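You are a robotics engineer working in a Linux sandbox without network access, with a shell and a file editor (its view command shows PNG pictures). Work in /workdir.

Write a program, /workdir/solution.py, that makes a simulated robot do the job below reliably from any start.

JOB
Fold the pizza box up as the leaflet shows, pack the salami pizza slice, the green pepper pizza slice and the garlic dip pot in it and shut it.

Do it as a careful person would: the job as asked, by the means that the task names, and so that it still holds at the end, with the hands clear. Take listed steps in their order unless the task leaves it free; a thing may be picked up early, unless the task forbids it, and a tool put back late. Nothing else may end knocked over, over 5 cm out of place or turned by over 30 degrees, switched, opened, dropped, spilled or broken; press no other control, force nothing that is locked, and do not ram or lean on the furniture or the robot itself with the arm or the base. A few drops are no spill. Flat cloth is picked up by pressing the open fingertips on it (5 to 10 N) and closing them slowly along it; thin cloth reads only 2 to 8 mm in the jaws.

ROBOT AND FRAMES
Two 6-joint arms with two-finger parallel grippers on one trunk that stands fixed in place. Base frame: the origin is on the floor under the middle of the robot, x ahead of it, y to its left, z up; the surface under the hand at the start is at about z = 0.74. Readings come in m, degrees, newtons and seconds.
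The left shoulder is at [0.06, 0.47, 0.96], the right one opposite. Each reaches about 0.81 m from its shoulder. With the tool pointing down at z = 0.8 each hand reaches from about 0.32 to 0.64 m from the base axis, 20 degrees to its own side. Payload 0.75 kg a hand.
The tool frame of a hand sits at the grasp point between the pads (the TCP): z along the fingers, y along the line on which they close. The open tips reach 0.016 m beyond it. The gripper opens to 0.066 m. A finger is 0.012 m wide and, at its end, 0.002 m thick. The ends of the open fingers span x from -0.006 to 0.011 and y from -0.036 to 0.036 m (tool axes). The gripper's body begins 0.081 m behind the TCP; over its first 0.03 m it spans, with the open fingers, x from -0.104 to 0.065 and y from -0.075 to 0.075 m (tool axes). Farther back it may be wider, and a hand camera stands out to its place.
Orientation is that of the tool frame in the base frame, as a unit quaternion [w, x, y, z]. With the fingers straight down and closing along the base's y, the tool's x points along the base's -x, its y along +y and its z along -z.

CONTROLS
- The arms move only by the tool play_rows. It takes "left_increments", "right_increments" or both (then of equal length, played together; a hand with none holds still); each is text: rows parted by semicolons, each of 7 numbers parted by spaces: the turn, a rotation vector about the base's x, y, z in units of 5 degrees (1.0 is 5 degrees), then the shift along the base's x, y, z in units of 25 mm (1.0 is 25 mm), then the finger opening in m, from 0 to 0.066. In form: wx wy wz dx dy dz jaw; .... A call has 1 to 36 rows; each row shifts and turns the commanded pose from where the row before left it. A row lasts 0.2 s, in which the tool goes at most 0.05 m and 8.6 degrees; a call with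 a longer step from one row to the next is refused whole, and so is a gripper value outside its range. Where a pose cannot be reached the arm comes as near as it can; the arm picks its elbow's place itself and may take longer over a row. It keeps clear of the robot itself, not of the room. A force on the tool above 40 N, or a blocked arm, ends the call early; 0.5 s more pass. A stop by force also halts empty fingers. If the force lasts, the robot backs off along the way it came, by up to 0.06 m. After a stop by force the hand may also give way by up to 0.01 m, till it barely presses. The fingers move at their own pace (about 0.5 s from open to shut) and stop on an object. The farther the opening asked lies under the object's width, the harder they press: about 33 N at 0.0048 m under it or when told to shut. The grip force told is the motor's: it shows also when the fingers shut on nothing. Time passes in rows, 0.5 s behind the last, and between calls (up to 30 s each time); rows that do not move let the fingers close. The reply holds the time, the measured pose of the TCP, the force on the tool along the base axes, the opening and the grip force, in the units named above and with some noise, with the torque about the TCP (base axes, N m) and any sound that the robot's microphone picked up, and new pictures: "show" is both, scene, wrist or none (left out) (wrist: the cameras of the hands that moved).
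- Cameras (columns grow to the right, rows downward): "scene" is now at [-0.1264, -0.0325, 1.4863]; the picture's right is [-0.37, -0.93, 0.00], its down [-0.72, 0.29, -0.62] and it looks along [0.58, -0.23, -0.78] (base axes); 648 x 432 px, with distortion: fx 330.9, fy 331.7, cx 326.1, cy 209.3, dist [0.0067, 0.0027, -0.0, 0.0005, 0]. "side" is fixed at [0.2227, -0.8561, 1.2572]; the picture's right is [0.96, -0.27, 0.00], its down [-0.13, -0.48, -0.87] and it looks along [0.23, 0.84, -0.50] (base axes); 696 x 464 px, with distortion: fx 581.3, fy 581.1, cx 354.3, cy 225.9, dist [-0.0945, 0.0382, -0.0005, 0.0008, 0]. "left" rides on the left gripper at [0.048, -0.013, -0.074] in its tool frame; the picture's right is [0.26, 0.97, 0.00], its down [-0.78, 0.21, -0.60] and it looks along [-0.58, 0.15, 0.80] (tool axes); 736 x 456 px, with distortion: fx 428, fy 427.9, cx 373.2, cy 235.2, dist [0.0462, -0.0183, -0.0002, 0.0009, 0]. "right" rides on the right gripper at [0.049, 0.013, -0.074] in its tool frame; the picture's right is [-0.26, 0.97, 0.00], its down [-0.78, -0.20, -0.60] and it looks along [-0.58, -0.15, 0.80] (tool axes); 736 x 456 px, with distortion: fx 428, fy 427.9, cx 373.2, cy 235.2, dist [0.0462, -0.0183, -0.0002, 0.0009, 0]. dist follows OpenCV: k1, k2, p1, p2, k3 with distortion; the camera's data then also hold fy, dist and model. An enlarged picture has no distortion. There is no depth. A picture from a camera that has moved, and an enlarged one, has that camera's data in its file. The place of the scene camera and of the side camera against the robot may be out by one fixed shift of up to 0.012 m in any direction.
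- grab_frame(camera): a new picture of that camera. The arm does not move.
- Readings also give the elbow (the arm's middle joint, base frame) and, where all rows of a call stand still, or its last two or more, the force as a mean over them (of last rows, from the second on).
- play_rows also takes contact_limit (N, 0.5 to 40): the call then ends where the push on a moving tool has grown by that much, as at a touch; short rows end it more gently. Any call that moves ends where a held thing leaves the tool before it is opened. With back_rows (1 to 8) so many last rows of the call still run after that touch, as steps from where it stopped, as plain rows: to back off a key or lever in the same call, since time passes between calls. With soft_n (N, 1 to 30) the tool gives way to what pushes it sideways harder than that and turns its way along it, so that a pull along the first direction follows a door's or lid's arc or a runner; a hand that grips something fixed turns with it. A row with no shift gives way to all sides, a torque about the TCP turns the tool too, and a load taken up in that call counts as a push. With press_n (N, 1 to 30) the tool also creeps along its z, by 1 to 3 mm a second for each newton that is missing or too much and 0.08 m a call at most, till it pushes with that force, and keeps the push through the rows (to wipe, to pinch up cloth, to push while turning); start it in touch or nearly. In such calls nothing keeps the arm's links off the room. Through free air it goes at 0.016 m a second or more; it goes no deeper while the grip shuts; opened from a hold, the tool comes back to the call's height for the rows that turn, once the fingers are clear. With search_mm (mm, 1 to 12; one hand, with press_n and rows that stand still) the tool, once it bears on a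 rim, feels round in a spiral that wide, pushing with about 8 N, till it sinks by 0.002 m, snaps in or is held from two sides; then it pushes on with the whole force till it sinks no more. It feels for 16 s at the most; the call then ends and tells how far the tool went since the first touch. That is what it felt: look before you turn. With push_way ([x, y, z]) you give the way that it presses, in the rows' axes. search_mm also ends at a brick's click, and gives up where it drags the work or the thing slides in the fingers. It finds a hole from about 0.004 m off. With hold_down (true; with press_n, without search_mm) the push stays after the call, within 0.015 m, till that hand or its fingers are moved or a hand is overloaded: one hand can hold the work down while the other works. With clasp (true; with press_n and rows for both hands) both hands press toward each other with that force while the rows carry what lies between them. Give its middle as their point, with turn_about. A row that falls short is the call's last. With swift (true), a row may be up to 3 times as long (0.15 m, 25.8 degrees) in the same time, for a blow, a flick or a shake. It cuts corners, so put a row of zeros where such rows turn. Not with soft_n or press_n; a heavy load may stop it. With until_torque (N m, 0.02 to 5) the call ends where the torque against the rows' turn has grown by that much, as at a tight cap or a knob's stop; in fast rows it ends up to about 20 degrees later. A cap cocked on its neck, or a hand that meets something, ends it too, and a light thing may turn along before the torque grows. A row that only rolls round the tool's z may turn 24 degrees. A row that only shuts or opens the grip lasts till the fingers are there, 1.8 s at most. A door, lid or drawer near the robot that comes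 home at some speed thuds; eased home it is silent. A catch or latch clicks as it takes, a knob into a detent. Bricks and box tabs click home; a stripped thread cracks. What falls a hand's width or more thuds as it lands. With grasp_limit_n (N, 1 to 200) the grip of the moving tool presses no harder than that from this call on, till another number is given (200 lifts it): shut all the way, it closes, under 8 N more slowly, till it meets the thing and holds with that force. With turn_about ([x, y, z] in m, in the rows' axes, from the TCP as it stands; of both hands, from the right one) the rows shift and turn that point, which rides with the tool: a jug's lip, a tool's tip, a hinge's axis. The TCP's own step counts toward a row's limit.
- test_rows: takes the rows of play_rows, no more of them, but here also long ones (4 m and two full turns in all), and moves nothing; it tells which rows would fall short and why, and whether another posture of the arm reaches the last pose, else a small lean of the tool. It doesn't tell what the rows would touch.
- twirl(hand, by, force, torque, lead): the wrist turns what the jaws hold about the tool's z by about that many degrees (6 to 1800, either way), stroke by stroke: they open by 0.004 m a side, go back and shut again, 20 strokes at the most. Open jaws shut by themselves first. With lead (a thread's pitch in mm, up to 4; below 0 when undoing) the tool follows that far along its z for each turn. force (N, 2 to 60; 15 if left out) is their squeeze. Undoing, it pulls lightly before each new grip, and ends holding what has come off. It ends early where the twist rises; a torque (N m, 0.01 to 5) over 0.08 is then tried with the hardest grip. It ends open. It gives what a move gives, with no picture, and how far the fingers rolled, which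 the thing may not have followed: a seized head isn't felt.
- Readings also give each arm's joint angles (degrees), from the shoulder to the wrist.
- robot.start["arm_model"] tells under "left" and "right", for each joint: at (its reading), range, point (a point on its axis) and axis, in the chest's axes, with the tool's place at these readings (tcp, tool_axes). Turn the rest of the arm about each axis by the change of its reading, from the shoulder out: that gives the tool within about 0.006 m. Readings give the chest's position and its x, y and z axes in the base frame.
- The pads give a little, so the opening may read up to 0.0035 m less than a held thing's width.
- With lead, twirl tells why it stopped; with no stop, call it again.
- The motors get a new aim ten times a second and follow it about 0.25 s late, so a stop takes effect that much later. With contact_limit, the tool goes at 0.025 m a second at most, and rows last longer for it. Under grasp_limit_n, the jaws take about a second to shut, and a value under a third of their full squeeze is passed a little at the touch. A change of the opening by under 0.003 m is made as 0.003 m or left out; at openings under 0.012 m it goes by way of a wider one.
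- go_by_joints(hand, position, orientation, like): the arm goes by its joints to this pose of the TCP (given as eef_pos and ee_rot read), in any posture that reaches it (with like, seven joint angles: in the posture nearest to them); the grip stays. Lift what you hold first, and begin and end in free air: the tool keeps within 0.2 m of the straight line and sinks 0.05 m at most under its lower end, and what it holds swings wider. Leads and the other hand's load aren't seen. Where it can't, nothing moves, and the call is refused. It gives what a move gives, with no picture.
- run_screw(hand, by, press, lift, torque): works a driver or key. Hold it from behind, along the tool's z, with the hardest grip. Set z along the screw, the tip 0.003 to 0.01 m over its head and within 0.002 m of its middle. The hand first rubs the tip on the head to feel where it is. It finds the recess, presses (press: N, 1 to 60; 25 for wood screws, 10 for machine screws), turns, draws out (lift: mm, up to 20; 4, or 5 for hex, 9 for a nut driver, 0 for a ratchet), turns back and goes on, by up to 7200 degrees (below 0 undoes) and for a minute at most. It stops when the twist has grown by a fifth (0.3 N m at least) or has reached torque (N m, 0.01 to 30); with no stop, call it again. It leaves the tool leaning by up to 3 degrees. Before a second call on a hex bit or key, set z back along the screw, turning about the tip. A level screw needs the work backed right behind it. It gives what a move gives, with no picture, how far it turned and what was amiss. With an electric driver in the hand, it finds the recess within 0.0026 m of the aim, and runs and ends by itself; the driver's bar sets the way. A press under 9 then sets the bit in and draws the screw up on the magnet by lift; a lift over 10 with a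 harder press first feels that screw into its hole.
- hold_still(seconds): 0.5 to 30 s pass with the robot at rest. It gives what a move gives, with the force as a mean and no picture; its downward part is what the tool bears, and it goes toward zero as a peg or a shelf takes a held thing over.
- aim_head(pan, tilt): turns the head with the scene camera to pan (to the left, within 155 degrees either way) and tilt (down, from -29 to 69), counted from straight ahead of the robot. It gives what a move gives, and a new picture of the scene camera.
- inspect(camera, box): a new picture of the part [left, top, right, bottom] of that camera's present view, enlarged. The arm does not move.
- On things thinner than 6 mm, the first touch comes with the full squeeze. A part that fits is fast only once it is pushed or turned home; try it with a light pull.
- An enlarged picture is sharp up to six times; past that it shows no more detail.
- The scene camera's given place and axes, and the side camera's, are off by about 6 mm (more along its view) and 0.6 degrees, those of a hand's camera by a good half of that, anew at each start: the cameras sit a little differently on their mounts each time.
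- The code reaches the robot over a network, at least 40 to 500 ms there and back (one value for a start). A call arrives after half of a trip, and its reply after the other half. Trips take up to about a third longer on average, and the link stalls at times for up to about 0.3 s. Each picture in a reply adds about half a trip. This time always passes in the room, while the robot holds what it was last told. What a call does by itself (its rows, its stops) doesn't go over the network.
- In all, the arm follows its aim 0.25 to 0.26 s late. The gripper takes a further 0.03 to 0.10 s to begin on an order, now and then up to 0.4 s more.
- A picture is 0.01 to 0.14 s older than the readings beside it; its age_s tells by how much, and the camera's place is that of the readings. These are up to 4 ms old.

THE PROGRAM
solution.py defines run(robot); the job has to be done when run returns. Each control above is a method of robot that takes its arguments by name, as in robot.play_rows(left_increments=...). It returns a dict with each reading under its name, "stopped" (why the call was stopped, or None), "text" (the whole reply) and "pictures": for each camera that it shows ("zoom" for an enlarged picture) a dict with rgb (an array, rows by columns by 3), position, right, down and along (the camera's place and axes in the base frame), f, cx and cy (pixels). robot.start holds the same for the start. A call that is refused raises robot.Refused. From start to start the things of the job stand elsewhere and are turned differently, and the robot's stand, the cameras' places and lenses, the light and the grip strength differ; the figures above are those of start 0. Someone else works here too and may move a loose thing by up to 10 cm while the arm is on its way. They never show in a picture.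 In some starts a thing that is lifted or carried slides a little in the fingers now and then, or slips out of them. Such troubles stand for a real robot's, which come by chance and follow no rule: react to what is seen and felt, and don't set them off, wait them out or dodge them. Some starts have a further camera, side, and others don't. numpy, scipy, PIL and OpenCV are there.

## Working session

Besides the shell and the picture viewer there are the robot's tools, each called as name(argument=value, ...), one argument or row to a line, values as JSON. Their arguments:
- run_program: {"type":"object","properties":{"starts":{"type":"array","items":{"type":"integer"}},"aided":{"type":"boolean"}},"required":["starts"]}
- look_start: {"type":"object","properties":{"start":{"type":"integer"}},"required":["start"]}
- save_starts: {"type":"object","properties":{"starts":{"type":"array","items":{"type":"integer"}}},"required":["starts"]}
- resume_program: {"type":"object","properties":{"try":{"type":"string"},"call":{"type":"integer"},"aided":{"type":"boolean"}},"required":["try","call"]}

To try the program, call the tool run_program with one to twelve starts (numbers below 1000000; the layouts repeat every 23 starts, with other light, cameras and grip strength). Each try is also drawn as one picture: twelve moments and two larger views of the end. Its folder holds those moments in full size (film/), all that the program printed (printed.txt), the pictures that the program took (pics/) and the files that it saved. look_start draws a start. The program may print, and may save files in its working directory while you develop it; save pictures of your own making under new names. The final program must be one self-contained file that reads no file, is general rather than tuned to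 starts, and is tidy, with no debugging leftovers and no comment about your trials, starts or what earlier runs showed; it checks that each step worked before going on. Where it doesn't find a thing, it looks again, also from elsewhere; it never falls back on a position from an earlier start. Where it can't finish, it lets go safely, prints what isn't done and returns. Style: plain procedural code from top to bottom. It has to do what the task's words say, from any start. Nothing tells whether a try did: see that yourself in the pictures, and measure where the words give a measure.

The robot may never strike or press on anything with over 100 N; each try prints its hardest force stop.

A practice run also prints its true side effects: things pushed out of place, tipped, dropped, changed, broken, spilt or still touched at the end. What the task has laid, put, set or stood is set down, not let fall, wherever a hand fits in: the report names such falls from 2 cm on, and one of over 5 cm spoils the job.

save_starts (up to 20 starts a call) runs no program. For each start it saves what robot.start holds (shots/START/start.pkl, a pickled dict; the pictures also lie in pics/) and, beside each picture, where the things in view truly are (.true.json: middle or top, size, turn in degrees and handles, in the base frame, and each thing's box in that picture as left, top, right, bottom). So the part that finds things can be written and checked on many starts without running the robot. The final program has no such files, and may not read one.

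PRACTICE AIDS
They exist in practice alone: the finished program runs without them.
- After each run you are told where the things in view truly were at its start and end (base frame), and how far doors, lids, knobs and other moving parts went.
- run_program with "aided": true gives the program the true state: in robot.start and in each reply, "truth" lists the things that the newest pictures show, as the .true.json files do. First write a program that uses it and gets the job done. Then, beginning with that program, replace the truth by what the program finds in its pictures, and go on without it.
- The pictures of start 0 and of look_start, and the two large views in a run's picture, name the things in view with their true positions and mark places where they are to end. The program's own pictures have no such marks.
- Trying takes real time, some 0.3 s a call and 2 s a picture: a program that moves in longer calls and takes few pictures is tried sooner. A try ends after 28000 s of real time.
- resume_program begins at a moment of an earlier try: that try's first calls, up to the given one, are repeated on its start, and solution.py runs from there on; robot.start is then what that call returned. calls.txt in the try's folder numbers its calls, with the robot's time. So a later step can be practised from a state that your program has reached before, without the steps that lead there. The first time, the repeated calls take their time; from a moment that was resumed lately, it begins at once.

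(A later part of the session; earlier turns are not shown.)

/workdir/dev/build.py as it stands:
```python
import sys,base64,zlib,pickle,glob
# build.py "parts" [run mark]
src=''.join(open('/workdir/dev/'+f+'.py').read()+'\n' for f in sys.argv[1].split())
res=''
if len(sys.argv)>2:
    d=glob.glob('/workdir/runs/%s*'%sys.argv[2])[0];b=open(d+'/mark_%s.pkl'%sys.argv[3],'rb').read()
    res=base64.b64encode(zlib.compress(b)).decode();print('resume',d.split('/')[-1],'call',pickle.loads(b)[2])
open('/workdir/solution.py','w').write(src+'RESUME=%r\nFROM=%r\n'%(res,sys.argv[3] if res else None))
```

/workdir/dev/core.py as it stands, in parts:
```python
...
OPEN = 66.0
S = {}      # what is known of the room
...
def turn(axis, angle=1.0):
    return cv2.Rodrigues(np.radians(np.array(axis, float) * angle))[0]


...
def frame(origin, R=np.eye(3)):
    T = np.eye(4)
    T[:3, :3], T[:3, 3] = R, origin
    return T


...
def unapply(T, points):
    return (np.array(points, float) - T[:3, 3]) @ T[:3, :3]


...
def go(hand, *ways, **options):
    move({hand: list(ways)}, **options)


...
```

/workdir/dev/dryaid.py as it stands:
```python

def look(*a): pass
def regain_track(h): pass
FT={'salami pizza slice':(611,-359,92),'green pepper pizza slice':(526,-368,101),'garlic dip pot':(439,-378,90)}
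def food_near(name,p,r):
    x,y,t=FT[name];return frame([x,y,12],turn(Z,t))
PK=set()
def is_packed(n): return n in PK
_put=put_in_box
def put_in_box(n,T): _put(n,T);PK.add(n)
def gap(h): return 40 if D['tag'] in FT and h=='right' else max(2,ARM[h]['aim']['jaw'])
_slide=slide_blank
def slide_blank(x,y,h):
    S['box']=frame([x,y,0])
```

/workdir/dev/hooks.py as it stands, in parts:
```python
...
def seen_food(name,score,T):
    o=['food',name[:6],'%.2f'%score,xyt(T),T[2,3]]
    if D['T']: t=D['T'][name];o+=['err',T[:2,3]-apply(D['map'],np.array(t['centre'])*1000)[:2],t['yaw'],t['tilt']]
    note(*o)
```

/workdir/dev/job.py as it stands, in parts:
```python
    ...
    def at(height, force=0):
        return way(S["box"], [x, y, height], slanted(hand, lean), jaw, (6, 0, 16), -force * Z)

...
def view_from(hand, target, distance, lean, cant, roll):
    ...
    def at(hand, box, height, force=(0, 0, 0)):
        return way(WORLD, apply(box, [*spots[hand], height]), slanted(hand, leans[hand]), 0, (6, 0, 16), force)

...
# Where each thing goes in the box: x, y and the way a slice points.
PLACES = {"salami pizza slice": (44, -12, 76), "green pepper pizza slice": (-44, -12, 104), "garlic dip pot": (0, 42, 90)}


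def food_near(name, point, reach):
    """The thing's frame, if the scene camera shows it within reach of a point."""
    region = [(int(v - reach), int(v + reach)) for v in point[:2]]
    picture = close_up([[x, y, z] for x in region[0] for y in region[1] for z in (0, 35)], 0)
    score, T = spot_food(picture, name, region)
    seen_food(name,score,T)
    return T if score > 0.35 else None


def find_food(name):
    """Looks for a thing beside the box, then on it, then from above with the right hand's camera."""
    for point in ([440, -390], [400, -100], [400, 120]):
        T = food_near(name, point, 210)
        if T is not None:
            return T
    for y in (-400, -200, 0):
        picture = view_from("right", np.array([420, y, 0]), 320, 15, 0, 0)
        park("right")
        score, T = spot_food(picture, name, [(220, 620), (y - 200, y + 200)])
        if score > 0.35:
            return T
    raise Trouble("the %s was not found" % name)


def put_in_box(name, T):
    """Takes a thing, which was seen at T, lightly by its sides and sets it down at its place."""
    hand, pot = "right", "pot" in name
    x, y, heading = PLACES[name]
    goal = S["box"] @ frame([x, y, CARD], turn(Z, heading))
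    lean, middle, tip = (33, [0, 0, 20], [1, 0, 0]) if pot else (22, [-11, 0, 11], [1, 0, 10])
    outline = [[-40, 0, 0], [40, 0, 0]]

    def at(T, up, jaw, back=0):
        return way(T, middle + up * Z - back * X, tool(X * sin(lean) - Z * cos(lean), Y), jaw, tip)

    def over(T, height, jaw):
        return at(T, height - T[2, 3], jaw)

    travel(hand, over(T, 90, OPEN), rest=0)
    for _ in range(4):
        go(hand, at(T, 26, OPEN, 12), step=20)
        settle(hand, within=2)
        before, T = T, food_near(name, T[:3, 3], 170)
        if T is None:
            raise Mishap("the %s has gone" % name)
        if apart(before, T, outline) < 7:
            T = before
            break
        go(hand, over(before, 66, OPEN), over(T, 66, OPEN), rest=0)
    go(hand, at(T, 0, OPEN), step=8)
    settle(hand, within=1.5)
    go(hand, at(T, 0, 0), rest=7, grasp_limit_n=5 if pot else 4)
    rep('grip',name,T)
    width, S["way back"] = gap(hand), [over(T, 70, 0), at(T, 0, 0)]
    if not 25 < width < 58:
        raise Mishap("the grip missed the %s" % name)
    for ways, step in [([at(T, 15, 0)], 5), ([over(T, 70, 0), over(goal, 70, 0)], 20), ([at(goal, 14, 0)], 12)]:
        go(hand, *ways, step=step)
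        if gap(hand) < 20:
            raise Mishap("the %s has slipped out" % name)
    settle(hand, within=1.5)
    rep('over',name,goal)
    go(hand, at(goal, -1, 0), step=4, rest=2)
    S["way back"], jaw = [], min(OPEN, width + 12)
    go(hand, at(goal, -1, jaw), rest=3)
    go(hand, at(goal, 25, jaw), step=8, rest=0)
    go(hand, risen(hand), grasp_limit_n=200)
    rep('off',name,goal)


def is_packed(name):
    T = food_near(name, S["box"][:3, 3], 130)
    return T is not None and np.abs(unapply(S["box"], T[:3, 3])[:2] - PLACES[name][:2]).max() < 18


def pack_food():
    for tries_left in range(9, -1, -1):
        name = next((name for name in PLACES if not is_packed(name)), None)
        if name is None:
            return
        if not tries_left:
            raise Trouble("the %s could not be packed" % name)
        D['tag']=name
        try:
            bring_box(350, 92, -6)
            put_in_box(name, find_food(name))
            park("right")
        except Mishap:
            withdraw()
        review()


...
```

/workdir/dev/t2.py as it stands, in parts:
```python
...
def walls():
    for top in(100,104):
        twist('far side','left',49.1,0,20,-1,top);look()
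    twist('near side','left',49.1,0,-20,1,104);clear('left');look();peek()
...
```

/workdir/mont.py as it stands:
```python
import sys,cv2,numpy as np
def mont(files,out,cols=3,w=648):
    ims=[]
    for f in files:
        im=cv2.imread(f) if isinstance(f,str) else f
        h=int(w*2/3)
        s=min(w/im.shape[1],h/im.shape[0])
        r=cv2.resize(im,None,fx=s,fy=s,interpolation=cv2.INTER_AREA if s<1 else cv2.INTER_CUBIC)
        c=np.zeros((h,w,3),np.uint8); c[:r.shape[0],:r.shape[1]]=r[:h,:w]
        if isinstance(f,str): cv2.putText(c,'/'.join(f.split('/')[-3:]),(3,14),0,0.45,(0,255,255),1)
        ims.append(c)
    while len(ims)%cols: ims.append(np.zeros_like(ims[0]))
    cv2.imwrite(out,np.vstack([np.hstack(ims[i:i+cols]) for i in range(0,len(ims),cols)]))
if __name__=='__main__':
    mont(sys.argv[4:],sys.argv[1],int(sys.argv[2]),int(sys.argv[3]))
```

```bash
cd /workdir && cat runs/04[0-4]_*/log.txt | grep " food " | awk '{s=$4+0; b=int(s*20)/20; c[$3" "b]++} END{for(k in c) print k, c[k]}' | sort -k1,1 -k2,2n | tr '\n' ';'; echo; grep -h " food " runs/04[0-4]_*/log.txt | awk '$4>0.17 && $4<0.5' | cut -c1-110 | head -30
```

```text
garlic 0 9;garlic 0.6 2;garlic 0.65 4;garlic 0.7 6;garlic 0.75 5;garlic 0.8 14;garlic 0.85 11;garlic 0.9 3;green 0 2;green 0.1 15;green 0.15 1;green 0.25 1;green 0.3 1;green 0.4 2;green 0.45 4;green 0.5 3;green 0.55 20;green 0.6 58;green 0.65 3;salami 0 13;salami 0.35 1;salami 0.45 1;salami 0.5 4;salami 0.55 9;salami 0.6 37;salami 0.65 24;salami 0.7 29;salami 0.75 1;
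570 food green  0.40 [306.4  88.1  98. ] 3.0
593 food green  0.40 [306.4  88.1  98. ] 3.0
504 food green  0.49 [303.4  85.   99. ] 3.0
530 food green  0.49 [303.4  85.   99. ] 3.0
590 food green  0.34 [ 419. -126.   93.] 12.0
464 food salami 0.48 [ 561. -401.   70.] 12.0
507 food green  0.49 [305.5  87.   97. ] 3.0
533 food green  0.49 [305.5  87.   97. ] 3.0
605 food green  0.28 [ 419. -129.   94.] 12.0 err [-13.   0.] 94.0 0
359 food salami 0.38 [ 644. -400.   77.] 12.0 err [0.6 1.3] 74.0 0
```

```bash
cd /workdir && ls runs/042_start40/p59* runs/042_start40/p60*; python3 mont.py m.png 2 640 runs/042_start40/p590_zoom.jpg runs/042_start40/p59[2-9]_right.jpg runs/042_start40/p60*_right.jpg; cat dev/off.py
```

```text
runs/042_start40/p590_zoom.jpg
runs/042_start40/p591_zoom.jpg
runs/042_start40/p593_right.jpg
runs/042_start40/p597_right.jpg
runs/042_start40/p601_right.jpg
# offline helpers: load the pictures of a run
import pickle,glob,sys,time
for f in('core','eyes'): exec(open('/workdir/dev/%s.py'%f).read())
np.set_printoptions(precision=1,suppress=True,linewidth=200)
sys.path.insert(0,'/workdir');from mont import mont
TN={'far side':'left side','near side':'right side','far front ear':'left front ear','near front ear':'right front ear','far back ear':'left back ear','near back ear':'right back ear','far wing':'left lid wing','near wing':'right lid wing','flap':'lid flap'}
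def load(run,start):
    d='/workdir/runs/%s_start%s'%(run,start);L=pickle.load(open(d+'/log.pkl','rb'));P=[]
    for r in L:
        if r.get('state'):
            for c,p in r['pictures'].items(): P.append(dict(p,camera=r['kw']['camera'],file=d+'/p%03d_%s.jpg'%(r['n'],c),n=r['n'],T=r['T'],kind=c,state=r['state'],tag=r['tag'],map=r['map'],reply=r,seen=[t['name'].replace('pizza box ','') for t in r.get('truth',[])]))
    return P
def enter(p):
    s,a,*_=pickle.loads(p['state']);S.clear();S.update(s);ARM.update(a);cam=p['camera']
    return develop(dict(p,rgb=cv2.imread(p['file'])[:,:,::-1],joints=read_joints(cam) if cam in HANDS else None))
def tbox(T):
    t=T['pizza box'];c=np.array(t['centre'])*1000;c[2]=0;return frame(c,turn(Z,t['yaw']-180))
def tfolds(T): return {p:T.get(TN.get(p,p),{}).get('now',0) for p in PANELS}
def truth(p): S['box']=p['map']@tbox(p['T']);S['folds']=tfolds(p['T'])
def xyt(B): return np.r_[B[:2,3],turn_of(B[:3,:3])[2]]
def draw(p,sc=1):
    im=cv2.resize(p['rgb'][:,:,::-1],None,fx=sc,fy=sc,interpolation=cv2.INTER_CUBIC)
    for n in PANELS:
        c=corners_of(n,S['box'],S['folds'])[1];c=np.vstack([np.linspace(a,b,12) for a,b in zip(c,np.roll(c,-1,0))]);z=unapply(eye_of(p),c);c=c[z[:,2]>0.6*np.linalg.norm(z,axis=1)]
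        if len(c):
            for u in pixels_of(p,c): cv2.circle(im,tuple(np.int32((u+.5)*sc)),1,(255,0,0),-1)
    return im
```

View /workdir/m.png

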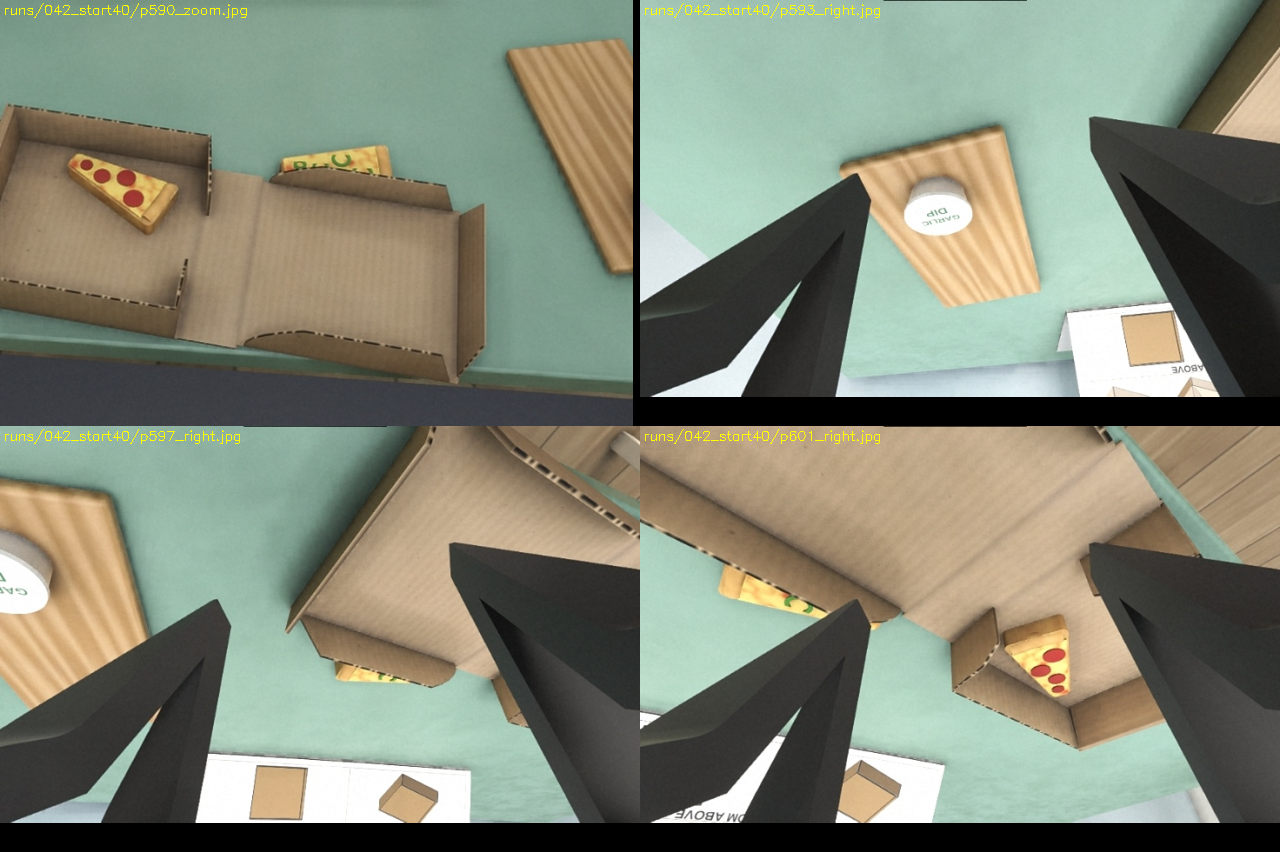

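```bash
cd /workdir/dev && cp job.py job_042b.py && python3 - <<'E'
s=open('job.py').read()
def rep(a,b):
    global s
    assert s.count(a)==1,(s.count(a),a)
    s=s.replace(a,b)
rep('''"garlic dip pot": (0, 42, 90)}

''','''"garlic dip pot": (0, 42, 90)}
FAIR_MATCH = 0.25

''')
rep("return T if score > 0.35 else None","return T if score > FAIR_MATCH else None")
rep('''picture = view_from("right", np.array([420, y, 0]), 320, 15, 0, 0)''','''picture = view_from("right", np.array([450, y, 0]), 300, 35, 0, -180)''')
rep("        if score > 0.35:\n","        seen_food(name,score,T)\n        if score > FAIR_MATCH:\n")
rep("(22, [-11, 0, 11], [1, 0, 10])","(22, [-6, 0, 11], [1, 0, 10])")
rep('''        return at(T, height - T[2, 3], jaw)

''','''        return at(T, height - T[2, 3], jaw)

    def route():
        """Over the flap, along the lid's middle and in between the back ears: clear of the wings and walls."""
        start = unapply(S["box"], T[:3, 3])[1]
        return [over(S["box"] @ frame([0, y, 0], turn(Z, 90)), height, 0)
                for y, height in [(-400, 88), (-300, 88), (-70, 70)] if y > start - 40]

''')
rep('''    go(hand, at(T, 0, 0), rest=7, grasp_limit_n=5 if pot else 4)
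''','''    S["set down"].discard(name)
    go(hand, at(T, 0, 0), rest=7, grasp_limit_n=5)
''')
rep('''([over(T, 70, 0), over(goal, 70, 0)], 20), ([at(goal, 14, 0)], 12)]:''','''([over(T, 75, 0), *route(), over(goal, 66, 0)], 24),
                       ([at(goal, 14, 0)], 12)]:''')
rep('''    S["way back"], jaw = [], min(OPEN, width + 12)
''','''    S["set down"].add(name)
    S["way back"], jaw = [], min(OPEN, width + 12)
''')
rep('''def is_packed(name):
    T = food_near(name, S["box"][:3, 3], 130)
''','''def is_packed(name):
    T = food_near(name, S["box"][:3, 3], 130) if name in S["set down"] else None
''')
rep('''def pack_food():
''','''def pack_food():
    S["set down"] = set()
''')
open('job.py','w').write(s)
E
python3 build.py "core eyes job hooks" && python3 dry.py -e "
S['folds'].update({n:90 for n in PANELS if n not in('floor','lid','back wall')});S['box']=frame([350,92,0],turn(Z,-6));park(*HANDS);pack_food()
D['tag']='views'
def photo(h): return None
for y in (-400,-200,0): view_from('right',np.array([450,y,0]),300,35,0,-180);print(ARM['right']['q'],pose('right')[0],(frame(*pose('right'))@ARM['right']['mount'])[:3,2:].T);park('right')
" -v 2>&1 | cut -c1-150 | head -80
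```

```text
 park 32 hh 273  | l  [55 32 58  0 92 55] | r  [14 15 86  0 80 14]
 park 37 hh 300  | l  [  9 -17 130   0  67   0] | r  [  9 -17 130   0  67   0]
salami pizza slice put_in_box 582 hh 685  | r x 618 [  3  49  56  23  76 -95]
salami pizza slice put_in_box 584 hh 708  | r x 639 [  2  53  58  23  70 -99]
salami pizza slice put_in_box 593 hh 713  | r x 649 [  3  56  59  24  67 -99]
salami pizza slice put_in_box 596 hh 713  | r x 649 [  3  56  59  24  67 -99]
salami pizza slice put_in_box 603 hh 711  | r x 647 [  3  54  59  24  69 -98]
salami pizza slice put_in_box 603 hh 235  | r x 634 [ 57  51  56   6  51 -16]
salami pizza slice put_in_box 603 hh 238  | r  [ 57  56  57   7  46 -17]
salami pizza slice put_in_box 608 hh 251  | r pan 12 far back ear [ 57  57  57   7  44 -17]
salami pizza slice put_in_box 611 hh 255  | r pan 12 far back ear [ 57  57  57   7  44 -17]
salami pizza slice put_in_box 612 hh 246  | r  [ 57  54  57   7  47 -17]
salami pizza slice put_in_box 613 hh 225  | r  [ 57  49  54   6  56 -16]
salami pizza slice park 32 hh 225  | r  [ 57  49  54   6  56 -16]
salami pizza slice park 37 hh 248  | r  [  9 -17 130   0  67   0]
green pepper pizza slice put_in_box 582 hh 668  | r  [   2   34   84   24   68 -109]
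green pepper pizza slice put_in_box 584 hh 692  | r  [   1   40   85   25   62 -113]
green pepper pizza slice put_in_box 593 hh 697  | r  [   2   42   86   26   58 -114]
green pepper pizza slice put_in_box 596 hh 697  | r  [   2   42   86   26   58 -114]
green pepper pizza slice put_in_box 603 hh 694  | r  [   2   40   86   25   60 -113]
green pepper pizza slice put_in_box 603 hh 217  | r  [ 61  47  65  17  51 -45]
green pepper pizza slice put_in_box 603 hh 221  | r  [ 61  51  66  18  46 -47]
green pepper pizza slice put_in_box 608 hh 237  | r pan 12 near back ear [ 61  53  66  19  45 -48]
green pepper pizza slice put_in_box 611 hh 241  | r pan 12 near back ear [ 61  53  66  19  45 -48]
green pepper pizza slice put_in_box 612 hh 231  | r  [ 61  50  66  18  47 -47]
green pepper pizza slice put_in_box 613 hh 206  | r  [ 61  44  63  16  56 -44]
green pepper pizza slice park 32 hh 206  | r  [ 61  44  63  16  56 -44]
green pepper pizza slice park 37 hh 226  | r  [  9 -17 130   0  67   0]
garlic dip pot put_in_box 582 hh 671  | r  [  -2   20  113   41   57 -118]
garlic dip pot put_in_box 584 hh 693  | r  [  -4   27  113   44   51 -126]
garlic dip pot put_in_box 593 hh 698  | r  [  -2   31  114   47   48 -129]
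garlic dip pot put_in_box 596 hh 698  | r  [  -2   31  114   47   48 -129]
garlic dip pot put_in_box 603 hh 695  | r  [  -2   29  114   46   49 -127]
garlic dip pot put_in_box 603 hh 181  | r  [ 60  56  49  18  45 -33]
garlic dip pot put_in_box 603 hh 185  | r  [ 60  61  50  20  40 -36]
garlic dip pot put_in_box 608 hh 204  | r  [ 60  63  50  20  39 -36]
garlic dip pot put_in_box 611 hh 208  | r  [ 60  63  50  20  39 -36]
garlic dip pot put_in_box 612 hh 199  | r  [ 60  60  50  19  41 -35]
garlic dip pot put_in_box 613 hh 173  | r  [ 60  55  48  17  48 -32]
garlic dip pot park 32 hh 173  | r  [ 60  55  48  17  48 -32]
garlic dip pot park 37 hh 192  | r  [  9 -17 130   0  67   0]
views view_from 119 hh 698  | r  [  3  -5 126   9  25 166]
[  3.5  -5.3 125.9   9.2  24.8 166.1] [ 461.9 -432.2  207.8] [[  -0.     0.1   -1. ]
 [ 462.2 -444.9  296.4]]
views park 32 hh 721  | r  [  3  -5 126   9  25 166]
views park 37 hh 698  | r  [  9 -17 130   0  67   0]
views view_from 119 hh 534  | r lim 5 [ 29   8 109   6  28 170]
[ 29.4   8.  109.2   6.5  28.  169.9] [ 474.2 -224.4  207.8] [[  -0.1    0.1   -1. ]
 [ 479.7 -235.8  296.4]]
views park 32 hh 534  | r lim 5 [ 29   8 109   6  28 170]
views park 37 hh 542  | r  [  9 -17 130   0  67   0]
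views view_from 119 hh 348  | r lim 0 [ 46  33  71   3  42 174]
[ 46.5  32.5  70.8   3.3  41.7 174.3] [479.9 -16.9 207.8] [[ -0.1   0.1  -1. ]
 [488.3 -26.5 296.4]]
views park 32 hh 348  | r lim 0 [ 46  33  71   3  42 174]
views park 37 hh 366  | r  [  9 -17 130   0  67   0]
```

```bash
cd /workdir/dev && python3 dry.py -e "
park(*HANDS)
def photo(h): return None
for how in [(35,-15,-150),(30,15,-150),(32,0,-160)]:
  for y in (-400,-200,0): view_from('right',np.array([450,y,0]),300,*how);print(how,ARM['right']['q'],(frame(*pose('right'))@ARM['right']['mount'])[:3,2:].T.ravel());park('right')
" 2>&1 | cut -c1-150 | head -30
```

```text
(35, -15, -150) [ -2.5  -3.9 125.2  39.1  31.8 113.2] [  -0.     0.1   -1.   459.6 -430.6  298.3]
(35, -15, -150) [ 24.7   9.1 108.6  34.2  33.4 120.6] [  -0.1    0.1   -1.   471.4 -223.9  298.3]
(35, -15, -150) [ 43.   33.4  70.1  23.8  44.6 135.1] [ -0.1   0.1  -1.  477.  -17.2 298.3]
(30, 15, -150) [  32.2    5.7  115.3  -37.1   40.9 -167.4] [  -0.    -0.4   -0.9  457.9 -275.4  272.8]
 view_from 119 hh 412  | r lim -1 [  53   18   98  -32   43 -176]
 view_from 119 hh 412  | r lim -1 [  53   18   98  -32   43 -176]
(30, 15, -150) [  52.7   17.9   97.6  -32.4   43.4 -176.4] [  0.1  -0.4  -0.9 405.5 -83.4 272.8]
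 park 32 hh 412  | r lim -1 [  53   18   98  -32   43 -176]
 park 37 hh 425  | r lim 3 [  9 -17 130   0  67   0]
(30, 15, -150) [ 63.9  44.5  52.  -23.2  58.3 167.4] [  0.2  -0.3  -0.9 375.8 100.4 272.8]
(32, 0, -160) [ 12.1  -2.3 120.8  -2.1  29.5 163.4] [  -0.1   -0.1   -1.   471.  -380.3  298.6]
(32, 0, -160) [ 36.3  11.1 103.4  -1.5  33.5 162.5] [  -0.    -0.1   -1.   460.9 -173.4  298.6]
(32, 0, -160) [ 51.5  37.2  61.3  -0.8  49.5 161.5] [ -0.   -0.1  -1.  453.3  28.6 298.6]
```

```bash
cd /workdir/dev && sed -i 's/np.array(\[450, y, 0\]), 300, 35, 0, -180)/np.array([450, y, 0]), 300, 35, -15, -150)/' job.py && python3 build.py "core eyes job hooks" && python3 dry.py 2>&1 | cut -c1-130 | awk '{k=$1$2$3$4$5; print}' | head -50
```

```text
far side fold_up 304 hh 12 
roll roll_inner_wall 406 hh 60  | l pan 11 inner wall [ 28  29 110  38  38  -7]
salami pizza slice put_in_box 582 hh 685  | r x 618 [  3  49  56  23  76 -95]
salami pizza slice put_in_box 584 hh 708  | r x 639 [  2  53  58  23  70 -99]
salami pizza slice put_in_box 593 hh 713  | r x 649 [  3  56  59  24  67 -99]
salami pizza slice put_in_box 596 hh 713  | r x 649 [  3  56  59  24  67 -99]
salami pizza slice put_in_box 603 hh 711  | r x 647 [  3  54  59  24  69 -98]
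salami pizza slice put_in_box 603 hh 235  | r x 634 [ 57  51  56   6  51 -16]
salami pizza slice put_in_box 608 hh 251  | r pan 11 far back ear [ 57  57  57   7  44 -17]
salami pizza slice put_in_box 611 hh 255  | r pan 11 far back ear [ 57  57  57   7  44 -17]
green pepper pizza slice put_in_box 608 hh 237  | r pan 11 near back ear [ 61  53  66  19  45 -48]
green pepper pizza slice put_in_box 611 hh 241  | r pan 11 near back ear [ 61  53  66  19  45 -48]
```

run_program(
  starts=[40,46,47,48,49,50,51,52,53,54,55,56],
)

```text
start 40: the program ran to its end; ended at 1574 s after 740 calls; force stops 3, the hardest at 41 N; side effects: none; picture: runs/045_start40/film.png
truly, at the start (base frame, m): pizza box middle [0.473, 0.1, 0.741], turned -174.0 degrees; salami pizza slice middle [0.569, -0.378, 0.762], turned 97.0 degrees; pizza box inside top [0.473, 0.099, 0.743], turned -174.0 degrees; green pepper pizza slice middle [0.486, -0.396, 0.762], turned 106.0 degrees; garlic dip pot middle [0.4, -0.415, 0.763], turned -78.0 degrees; pizza box right back ear middle [0.371, -0.032, 0.741], turned to 0.0 degrees (shut 90.0, open 0.0); pizza box right side middle [0.358, 0.088, 0.741], turned to 0.0 degrees (shut 90.0, open 0.0); pizza box right lid wing middle [0.393, -0.15, 0.741], turned to 0.0 degrees (shut 90.0, open 0.0); pizza box back wall middle [0.486, -0.02, 0.741], turned to -0.0 degrees (shut 90.0, open 0.0); pizza board middle [0.486, -0.396, 0.746], turned -78.0 degrees; pizza box lid flap middle [0.51, -0.246, 0.741], turned to 0.0 degrees (shut 90.0, open 0.0); pizza box lid middle [0.498, -0.136, 0.741], turned to 0.0 degrees (shut 90.0, open 0.0); pizza box right front ear middle [0.345, 0.21, 0.741], turned to -0.0 degrees (shut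 90.0, open 0.0); pizza box front wall middle [0.46, 0.221, 0.741], turned to -0.0 degrees (shut 90.0, open 0.0); pizza box left back ear middle [0.601, -0.007, 0.741], turned to 0.0 degrees (shut 90.0, open 0.0); pizza box wall top middle [0.457, 0.249, 0.741], turned to -0.0 degrees (shut 90.0, open 0.0)
truly, at the end (base frame, m): pizza box middle [0.369, 0.223, 0.741], turned 171.0 degrees; salami pizza slice middle [0.414, 0.224, 0.753], turned 78.0 degrees; pizza box inside top [0.368, 0.221, 0.743], turned 171.0 degrees; green pepper pizza slice middle [0.324, 0.242, 0.753], turned 84.0 degrees; garlic dip pot middle [0.374, 0.257, 0.754], turned -87.0 degrees; pizza box right front ear middle [0.321, 0.325, 0.767], turned to 89.9 degrees (shut 90.0, open 0.0); pizza box wall top middle [0.383, 0.315, 0.791], turned to 77.2 degrees (shut 90.0, open 0.0); pizza box front wall middle [0.384, 0.318, 0.766], turned to 89.6 degrees (shut 90.0, open 0.0); pizza box inner wall middle [0.383, 0.311, 0.768], turned to 101.8 degrees (shut 90.0, open 0.0); pizza box left front ear middle [0.445, 0.305, 0.767], turned to 89.9 degrees (shut 90.0, open 0.0); pizza box right side middle [0.278, 0.237, 0.766], turned to 88.4 degrees (shut 90.0, open 0.0); pizza board middle [0.486, -0.396, 0.746], turned -78.0 degrees; pizza box lid flap middle [0.354, 0.127, 0.939], turned to 77.9 degrees (shut 90.0, open 0.0); pizza box right lid wing middle [0.265, 0.127, 0.848], turned to 89.3 degrees (shut 90.0, open 0.0); pizza box left side middle [0.46, 0.208, 0.766], turned to 88.5 degrees (shut 90.0, open 0.0); pizza box right back ear middle [0.29, 0.147, 0.767], turned to 103.7 degrees (shut 90.0, open 0.0)
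truly, parts that move: pizza box right back ear turns from 90 (shut) to 0 (open) degrees: 0 at the start, -65.3 to 172 on the way, 103.7 at the end; pizza box right side turns from 90 (shut) to 0 (open) degrees: 0 at the start, 0 to 158.4 on the way, 88.4 at the end; pizza box right lid wing turns from 90 (shut) to 0 (open) degrees: 0 at the start, 0 to 161.8 on the way, 89.3 at the end; pizza box back wall turns from 90 (shut) to 0 (open) degrees: -0 at the start, -0.3 to 43.7 on the way, 18.4 at the end; pizza box lid flap turns from 90 (shut) to 0 (open) degrees: 0 at the start, 0 to 135.4 on the way, 77.9 at the end; pizza box lid turns from 90 (shut) to 0 (open) degrees: 0 at the start, 0 to 128.1 on the way, 79.9 at the end; pizza box right front ear turns from 90 (shut) to 0 (open) degrees: -0 at the start, -69.9 to 158.9 on the way, 89.9 at the end; pizza box front wall turns from 90 (shut) to 0 (open) degrees: -0 at the start, -0 to 90.6 on the way, 89.6 at the end
TROUBLE the lid does not stay shut

start 46: the program ran to its end; ended at 1187 s after 564 calls; force stops 0; side effects: none; picture: runs/045_start46/film.png
truly, at the start (base frame, m): pizza box middle [0.385, 0.073, 0.741], turned 163.0 degrees; salami pizza slice middle [0.597, -0.346, 0.762], turned 95.0 degrees; pizza box inside top [0.384, 0.072, 0.743], turned 163.0 degrees; green pepper pizza slice middle [0.513, -0.36, 0.762], turned 104.0 degrees; garlic dip pot middle [0.426, -0.375, 0.763], turned -80.0 degrees; pizza box lid flap middle [0.282, -0.26, 0.741], turned to 0.0 degrees (shut 90.0, open 0.0); pizza box left lid wing middle [0.416, -0.188, 0.741], turned to 0.0 degrees (shut 90.0, open 0.0); pizza box right back ear middle [0.238, -0.008, 0.741], turned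 to 0.0 degrees (shut 90.0, open 0.0); pizza box back wall middle [0.349, -0.043, 0.741], turned to -0.0 degrees (shut 90.0, open 0.0); pizza box lid middle [0.315, -0.153, 0.741], turned to 0.0 degrees (shut 90.0, open 0.0); pizza box right side middle [0.273, 0.107, 0.741], turned to 0.0 degrees (shut 90.0, open 0.0); pizza board middle [0.513, -0.36, 0.746], turned -80.0 degrees; pizza box right lid wing middle [0.213, -0.126, 0.741], turned to 0.0 degrees (shut 90.0, open 0.0); pizza box left back ear middle [0.46, -0.076, 0.741], turned to 0.0 degrees (shut 90.0, open 0.0); pizza box left side middle [0.496, 0.039, 0.741], turned to 0.0 degrees (shut 90.0, open 0.0); pizza box right front ear middle [0.309, 0.224, 0.741], turned to -0.0 degrees (shut 90.0, open 0.0)
truly, at the end (base frame, m): pizza box middle [0.346, 0.105, 0.741], turned 174.0 degrees; salami pizza slice middle [0.387, 0.088, 0.753], turned 71.0 degrees; pizza box inside top [0.346, 0.104, 0.743], turned 174.0 degrees; green pepper pizza slice middle [0.3, 0.098, 0.753], turned 98.0 degrees; garlic dip pot middle [0.35, 0.146, 0.754], turned -86.0 degrees; pizza box wall top middle [0.355, 0.198, 0.791], turned to 90.3 degrees (shut 90.0, open 0.0); pizza box right front ear middle [0.293, 0.204, 0.766], turned to 89.6 degrees (shut 90.0, open 0.0); pizza box front wall middle [0.356, 0.202, 0.766], turned to 89.4 degrees (shut 90.0, open 0.0); pizza board middle [0.513, -0.36, 0.746], turned -80.0 degrees; pizza box inner wall middle [0.355, 0.195, 0.766], turned to 88.9 degrees (shut 90.0, open 0.0); pizza box lid flap middle [0.355, 0.19, 0.767], turned to 86.3 degrees (shut 90.0, open 0.0); pizza box left front ear middle [0.418, 0.192, 0.766], turned to 89.6 degrees (shut 90.0, open 0.0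); pizza box right side middle [0.255, 0.114, 0.766], turned to 90.0 degrees (shut 90.0, open 0.0); pizza box right lid wing middle [0.259, 0.11, 0.77], turned to 88.1 degrees (shut 90.0, open 0.0); pizza box lid middle [0.346, 0.098, 0.789], turned to 93.4 degrees (shut 90.0, open 0.0); pizza box left lid wing middle [0.43, 0.093, 0.77], turned to 96.5 degrees (shut 90.0, open 0.0)
truly, parts that move: pizza box lid flap turns from 90 (shut) to 0 (open) degrees: 0 at the start, 0 to 132.7 on the way, 86.3 at the end; pizza box left lid wing turns from 90 (shut) to 0 (open) degrees: 0 at the start, 0 to 169 on the way, 96.5 at the end; pizza box right back ear turns from 90 (shut) to 0 (open) degrees: 0 at the start, -65.5 to 164.9 on the way, 89.4 at the end; pizza box back wall turns from 90 (shut) to 0 (open) degrees: -0 at the start, -0.2 to 90.5 on the way, 87.5 at the end; pizza box lid turns from 90 (shut) to 0 (open) degrees: 0 at the start, -0.1 to 93.4 on the way, 93.4 at the end; pizza box right side turns from 90 (shut) to 0 (open) degrees: 0 at the start, 0 to 158.2 on the way, 90 at the end; pizza box right lid wing turns from 90 (shut) to 0 (open) degrees: 0 at the start, 0 to 160.5 on the way, 88.1 at the end; pizza box left back ear turns from 90 (shut) to 0 (open) degrees: 0 at the start, -76.3 to 154.3 on the way, 89.4 at the end

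start 47: the program ran to its end; ended at 1175 s after 553 calls; force stops 0; side effects: none; picture: runs/045_start47/film.png
truly, at the start (base frame, m): pizza box middle [0.389, 0.115, 0.741], turned 153.0 degrees; salami pizza slice middle [0.627, -0.398, 0.762], turned 75.0 degrees; pizza box inside top [0.389, 0.113, 0.743], turned 153.0 degrees; green pepper pizza slice middle [0.543, -0.384, 0.762], turned 84.0 degrees; garlic dip pot middle [0.456, -0.369, 0.763], turned -100.0 degrees; pizza box back wall middle [0.334, 0.007, 0.741], turned to -0.0 degrees (shut 90.0, open 0.0); pizza box right back ear middle [0.231, 0.06, 0.741], turned to 0.0 degrees (shut 90.0, open 0.0); pizza box right side middle [0.286, 0.168, 0.741], turned to 0.0 degrees (shut 90.0, open 0.0); pizza box left back ear middle [0.438, -0.045, 0.741], turned to 0.0 degrees (shut 90.0, open 0.0); pizza box left side middle [0.493, 0.062, 0.741], turned to 0.0 degrees (shut 90.0, open 0.0); pizza box lid middle [0.281, -0.096, 0.741], turned to 0.0 degrees (shut 90.0, open 0.0); pizza board middle [0.543, -0.384, 0.746], turned -100.0 degrees; pizza box front wall middle [0.444, 0.223, 0.741], turned to -0.0 degrees (shut 90.0, open 0.0); pizza box right lid wing middle [0.185, -0.051, 0.741], turned to 0.0 degrees (shut 90.0, open 0.0); pizza box left lid wing middle [0.374, -0.148, 0.741], turned to 0.0 degrees (shut 90.0, open 0.0); pizza box right front ear middle [0.342, 0.277, 0.741], turned to -0.0 degrees (shut 90.0, open 0.0)
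truly, at the end (base frame, m): pizza box middle [0.351, 0.1, 0.741], turned 174.0 degrees; salami pizza slice middle [0.391, 0.08, 0.753], turned 70.0 degrees; pizza box inside top [0.351, 0.098, 0.743], turned 174.0 degrees; green pepper pizza slice middle [0.305, 0.092, 0.753], turned 98.0 degrees; garlic dip pot middle [0.354, 0.141, 0.754], turned -105.0 degrees; pizza box wall top middle [0.361, 0.193, 0.791], turned to 88.5 degrees (shut 90.0, open 0.0); pizza box right front ear middle [0.299, 0.199, 0.766], turned to 89.6 degrees (shut 90.0, open 0.0); pizza box front wall middle [0.362, 0.196, 0.766], turned to 89.4 degrees (shut 90.0, open 0.0); pizza box inner wall middle [0.361, 0.189, 0.767], turned to 90.7 degrees (shut 90.0, open 0.0); pizza box lid flap middle [0.36, 0.184, 0.77], turned to 87.1 degrees (shut 90.0, open 0.0); pizza board middle [0.543, -0.384, 0.746], turned -100.0 degrees; pizza box left front ear middle [0.423, 0.186, 0.766], turned to 89.6 degrees (shut 90.0, open 0.0); pizza box right side middle [0.26, 0.109, 0.766], turned to 89.9 degrees (shut 90.0, open 0.0); pizza box right lid wing middle [0.267, 0.105, 0.771], turned to 97.2 degrees (shut 90.0, open 0.0); pizza box lid middle [0.351, 0.093, 0.79], turned to 92.6 degrees (shut 90.0, open 0.0); pizza box left lid wing middle [0.435, 0.087, 0.771], turned to 96.5 degrees (shut 90.0, open 0.0)
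truly, parts that move: pizza box back wall turns from 90 (shut) to 0 (open) degrees: -0 at the start, -0.1 to 90.5 on the way, 87.5 at the end; pizza box right back ear turns from 90 (shut) to 0 (open) degrees: 0 at the start, -65.9 to 165.2 on the way, 89.4 at the end; pizza box right side turns from 90 (shut) to 0 (open) degrees: 0 at the start, 0 to 158.6 on the way, 89.9 at the end; pizza box left back ear turns from 90 (shut) to 0 (open) degrees: 0 at the start, -56.2 to 162.4 on the way, 89.4 at the end; pizza box left side turns from 90 (shut) to 0 (open) degrees: 0 at the start, 0 to 155.2 on the way, 89.7 at the end; pizza box lid turns from 90 (shut) to 0 (open) degrees: 0 at the start, 0 to 92.6 on the way, 92.6 at the end; pizza box front wall turns from 90 (shut) to 0 (open) degrees: -0 at the start, -0 to 90.9 on the way, 89.4 at the end; pizza box right lid wing turns from 90 (shut) to 0 (open) degrees: 0 at the start, 0 to 168.9 on the way, 97.2 at the end

start 48: the program ran to its end; ended at 1173 s after 570 calls; force stops 0; side effects: none; picture: runs/045_start48/film.png
truly, at the start (base frame, m): pizza box middle [0.414, 0.11, 0.741], turned 144.0 degrees; salami pizza slice middle [0.515, -0.425, 0.762], turned 85.0 degrees; pizza box inside top [0.413, 0.109, 0.743], turned 144.0 degrees; green pepper pizza slice middle [0.43, -0.425, 0.762], turned 94.0 degrees; garlic dip pot middle [0.342, -0.424, 0.763], turned -90.0 degrees; pizza board middle [0.43, -0.425, 0.746], turned -90.0 degrees; pizza box back wall middle [0.342, 0.012, 0.741], turned to -0.0 degrees (shut 90.0, open 0.0); pizza box right back ear middle [0.249, 0.081, 0.741], turned to 0.0 degrees (shut 90.0, open 0.0); pizza box lid middle [0.274, -0.081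, 0.741], turned to -0.0 degrees (shut 90.0, open 0.0); pizza box right lid wing middle [0.186, -0.021, 0.741], turned to 0.0 degrees (shut 90.0, open 0.0); pizza box left back ear middle [0.436, -0.056, 0.741], turned to 0.0 degrees (shut 90.0, open 0.0); pizza box left lid wing middle [0.357, -0.147, 0.741], turned to 0.0 degrees (shut 90.0, open 0.0); pizza box right side middle [0.32, 0.179, 0.741], turned to 0.0 degrees (shut 90.0, open 0.0); pizza box lid flap middle [0.208, -0.171, 0.741], turned to 0.0 degrees (shut 90.0, open 0.0); pizza box left side middle [0.508, 0.041, 0.741], turned to 0.0 degrees (shut 90.0, open 0.0); pizza box front wall middle [0.486, 0.208, 0.741], turned to -0.0 degrees (shut 90.0, open 0.0)
truly, at the end (base frame, m): pizza box middle [0.353, 0.098, 0.741], turned 174.0 degrees; salami pizza slice middle [0.395, 0.08, 0.753], turned 70.0 degrees; pizza box inside top [0.353, 0.096, 0.743], turned 174.0 degrees; green pepper pizza slice middle [0.308, 0.089, 0.753], turned 97.0 degrees; garlic dip pot middle [0.359, 0.14, 0.754], turned -92.0 degrees; pizza board middle [0.43, -0.425, 0.746], turned -90.0 degrees; pizza box wall top middle [0.364, 0.191, 0.79], turned to 91.0 degrees (shut 90.0, open 0.0); pizza box right front ear middle [0.302, 0.198, 0.766], turned to 89.6 degrees (shut 90.0, open 0.0); pizza box front wall middle [0.364, 0.194, 0.766], turned to 89.4 degrees (shut 90.0, open 0.0); pizza box inner wall middle [0.363, 0.187, 0.766], turned to 88.2 degrees (shut 90.0, open 0.0); pizza box lid flap middle [0.363, 0.183, 0.766], turned to 88.3 degrees (shut 90.0, open 0.0); pizza box left front ear middle [0.426, 0.184, 0.766], turned to 89.6 degrees (shut 90.0, open 0.0); pizza box right side middle [0.262, 0.108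, 0.766], turned to 90.0 degrees (shut 90.0, open 0.0); pizza box right lid wing middle [0.269, 0.105, 0.769], turned to 96.7 degrees (shut 90.0, open 0.0); pizza box lid middle [0.352, 0.092, 0.789], turned to 91.8 degrees (shut 90.0, open 0.0); pizza box left lid wing middle [0.437, 0.086, 0.769], turned to 95.2 degrees (shut 90.0, open 0.0)
truly, parts that move: pizza box back wall turns from 90 (shut) to 0 (open) degrees: -0 at the start, -0.3 to 90.5 on the way, 89.4 at the end; pizza box right back ear turns from 90 (shut) to 0 (open) degrees: 0 at the start, -63.8 to 164.8 on the way, 89.6 at the end; pizza box lid turns from 90 (shut) to 0 (open) degrees: -0 at the start, -0.1 to 91.8 on the way, 91.8 at the end; pizza box right lid wing turns from 90 (shut) to 0 (open) degrees: 0 at the start, 0 to 167.7 on the way, 96.7 at the end; pizza box left back ear turns from 90 (shut) to 0 (open) degrees: 0 at the start, -49.9 to 156.7 on the way, 89.5 at the end; pizza box left lid wing turns from 90 (shut) to 0 (open) degrees: 0 at the start, 0 to 165.4 on the way, 95.2 at the end; pizza box right side turns from 90 (shut) to 0 (open) degrees: 0 at the start, 0 to 158.2 on the way, 90 at the end; pizza box lid flap turns from 90 (shut) to 0 (open) degrees: 0 at the start, 0 to 139.5 on the way, 88.3 at the end

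start 49: the program ran to its end; ended at 5 s after 4 calls; force stops 0; side effects: none; picture: runs/045_start49/film.png
truly, at the start (base frame, m): pizza box middle [0.454, 0.122, 0.741], turned 159.0 degrees; salami pizza slice middle [0.541, -0.377, 0.762], turned 98.0 degrees; pizza box inside top [0.453, 0.12, 0.743], turned 159.0 degrees; green pepper pizza slice middle [0.458, -0.396, 0.762], turned 107.0 degrees; garlic dip pot middle [0.373, -0.415, 0.763], turned -77.0 degrees; pizza box lid flap middle [0.329, -0.204, 0.741], turned to 0.0 degrees (shut 90.0, open 0.0); pizza board middle [0.458, -0.396, 0.746], turned -77.0 degrees; pizza box right back ear middle [0.302, 0.051, 0.741], turned to 0.0 degrees (shut 90.0, open 0.0); pizza box right lid wing middle [0.268, -0.065, 0.741], turned to 0.0 degrees (shut 90.0, open 0.0); pizza box back wall middle [0.41, 0.009, 0.741], turned to -0.0 degrees (shut 90.0, open 0.0); pizza box left lid wing middle [0.467, -0.141, 0.741], turned to 0.0 degrees (shut 90.0, open 0.0); pizza box lid middle [0.369, -0.099, 0.741], turned to 0.0 degrees (shut 90.0, open 0.0); pizza box right side middle [0.345, 0.164, 0.741], turned to 0.0 degrees (shut 90.0, open 0.0); pizza box left back ear middle [0.519, -0.032, 0.741], turned to 0.0 degrees (shut 90.0, open 0.0); pizza box left side middle [0.562, 0.08, 0.741], turned to 0.0 degrees (shut 90.0, open 0.0); pizza box right front ear middle [0.389, 0.278, 0.741], turned to -0.0 degrees (shut 90.0, open 0.0)
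truly, at the end (base frame, m): pizza box middle [0.454, 0.122, 0.741], turned 159.0 degrees; salami pizza slice middle [0.541, -0.377, 0.762], turned 98.0 degrees; pizza box inside top [0.453, 0.12, 0.743], turned 159.0 degrees; green pepper pizza slice middle [0.458, -0.396, 0.762], turned 107.0 degrees; garlic dip pot middle [0.373, -0.415, 0.763], turned -77.0 degrees; pizza box right side middle [0.345, 0.164, 0.741], turned to 0.0 degrees (shut 90.0, open 0.0); pizza box right back ear middle [0.302, 0.051, 0.741], turned to 0.0 degrees (shut 90.0, open 0.0); pizza box back wall middle [0.41, 0.009, 0.741], turned to -0.0 degrees (shut 90.0, open 0.0); pizza box right front ear middle [0.389, 0.278, 0.741], turned to -0.0 degrees (shut 90.0, open 0.0); pizza board middle [0.458, -0.396, 0.746], turned -77.0 degrees; pizza box front wall middle [0.497, 0.235, 0.741], turned to -0.0 degrees (shut 90.0, open 0.0); pizza box wall top middle [0.507, 0.261, 0.741], turned to -0.0 degrees (shut 90.0, open 0.0); pizza box left side middle [0.562, 0.08, 0.741], turned to 0.0 degrees (shut 90.0, open 0.0); pizza box inner wall middle [0.517, 0.287, 0.741], turned to 0.0 degrees (shut 90.0, open 0.0); pizza box lid flap middle [0.329, -0.204, 0.741], turned to 0.0 degrees (shut 90.0, open 0.0); pizza box right lid wing middle [0.268, -0.065, 0.741], turned to 0.0 degrees (shut 90.0, open 0.0)
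truly, parts that move: pizza box lid flap turns from 90 (shut) to 0 (open) degrees: 0 at the start, 0 to 0 on the way, 0 at the end; pizza box right back ear turns from 90 (shut) to 0 (open) degrees: 0 at the start, 0 to 0 on the way, 0 at the end; pizza box right lid wing turns from 90 (shut) to 0 (open) degrees: 0 at the start, 0 to 0 on the way, 0 at the end; pizza box back wall turns from 90 (shut) to 0 (open) degrees: -0 at the start, -0 to -0 on the way, -0 at the end; pizza box left lid wing turns from 90 (shut) to 0 (open) degrees: 0 at the start, 0 to 0 on the way, 0 at the end; pizza box lid turns from 90 (shut) to 0 (open) degrees: 0 at the start, 0 to 0 on the way, 0 at the end; pizza box right side turns from 90 (shut) to 0 (open) degrees: 0 at the start, 0 to 0 on the way, 0 at the end; pizza box left back ear turns from 90 (shut) to 0 (open) degrees: 0 at the start, 0 to 0 on the way, 0 at the end
TROUBLE a pose was out of reach

start 50: the program ran to its end; ended at 1156 s after 558 calls; force stops 0; side effects: none; picture: runs/045_start50/film.png
truly, at the start (base frame, m): pizza box middle [0.401, 0.068, 0.741], turned -179.0 degrees; salami pizza slice middle [0.535, -0.366, 0.762], turned 95.0 degrees; pizza box inside top [0.401, 0.066, 0.743], turned -179.0 degrees; green pepper pizza slice middle [0.451, -0.381, 0.762], turned 104.0 degrees; garlic dip pot middle [0.364, -0.396, 0.763], turned -80.0 degrees; pizza box right side middle [0.285, 0.067, 0.741], turned to 0.0 degrees (shut 90.0, open 0.0); pizza box right back ear middle [0.286, -0.054, 0.741], turned to 0.0 degrees (shut 90.0, open 0.0); pizza board middle [0.451, -0.381, 0.746], turned -80.0 degrees; pizza box back wall middle [0.402, -0.054, 0.741], turned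 to -0.0 degrees (shut 90.0, open 0.0); pizza box right front ear middle [0.284, 0.189, 0.741], turned to -0.0 degrees (shut 90.0, open 0.0); pizza box front wall middle [0.4, 0.189, 0.741], turned to -0.0 degrees (shut 90.0, open 0.0); pizza box lid flap middle [0.404, -0.281, 0.741], turned to 0.0 degrees (shut 90.0, open 0.0); pizza box wall top middle [0.399, 0.217, 0.741], turned to -0.0 degrees (shut 90.0, open 0.0); pizza box right lid wing middle [0.297, -0.174, 0.741], turned to 0.0 degrees (shut 90.0, open 0.0); pizza box left side middle [0.517, 0.069, 0.741], turned to 0.0 degrees (shut 90.0, open 0.0); pizza box inner wall middle [0.399, 0.244, 0.741], turned to 0.0 degrees (shut 90.0, open 0.0)
truly, at the end (base frame, m): pizza box middle [0.361, 0.106, 0.741], turned 174.0 degrees; salami pizza slice middle [0.401, 0.087, 0.753], turned 72.0 degrees; pizza box inside top [0.361, 0.104, 0.743], turned 174.0 degrees; green pepper pizza slice middle [0.313, 0.096, 0.753], turned 97.0 degrees; garlic dip pot middle [0.366, 0.148, 0.754], turned -85.0 degrees; pizza board middle [0.45, -0.381, 0.746], turned -80.0 degrees; pizza box wall top middle [0.371, 0.199, 0.791], turned to 88.7 degrees (shut 90.0, open 0.0); pizza box right front ear middle [0.309, 0.205, 0.766], turned to 89.6 degrees (shut 90.0, open 0.0); pizza box front wall middle [0.371, 0.202, 0.766], turned to 89.4 degrees (shut 90.0, open 0.0); pizza box inner wall middle [0.37, 0.195, 0.767], turned to 90.5 degrees (shut 90.0, open 0.0); pizza box lid flap middle [0.37, 0.19, 0.765], turned to 85.5 degrees (shut 90.0, open 0.0); pizza box left front ear middle [0.433, 0.192, 0.766], turned to 89.6 degrees (shut 90.0, open 0.0); pizza box right side middle [0.27, 0.116, 0.766], turned to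 90.0 degrees (shut 90.0, open 0.0); pizza box right lid wing middle [0.276, 0.111, 0.768], turned to 97.1 degrees (shut 90.0, open 0.0); pizza box lid middle [0.36, 0.099, 0.788], turned to 94.2 degrees (shut 90.0, open 0.0); pizza box left lid wing middle [0.444, 0.092, 0.768], turned to 97.9 degrees (shut 90.0, open 0.0)
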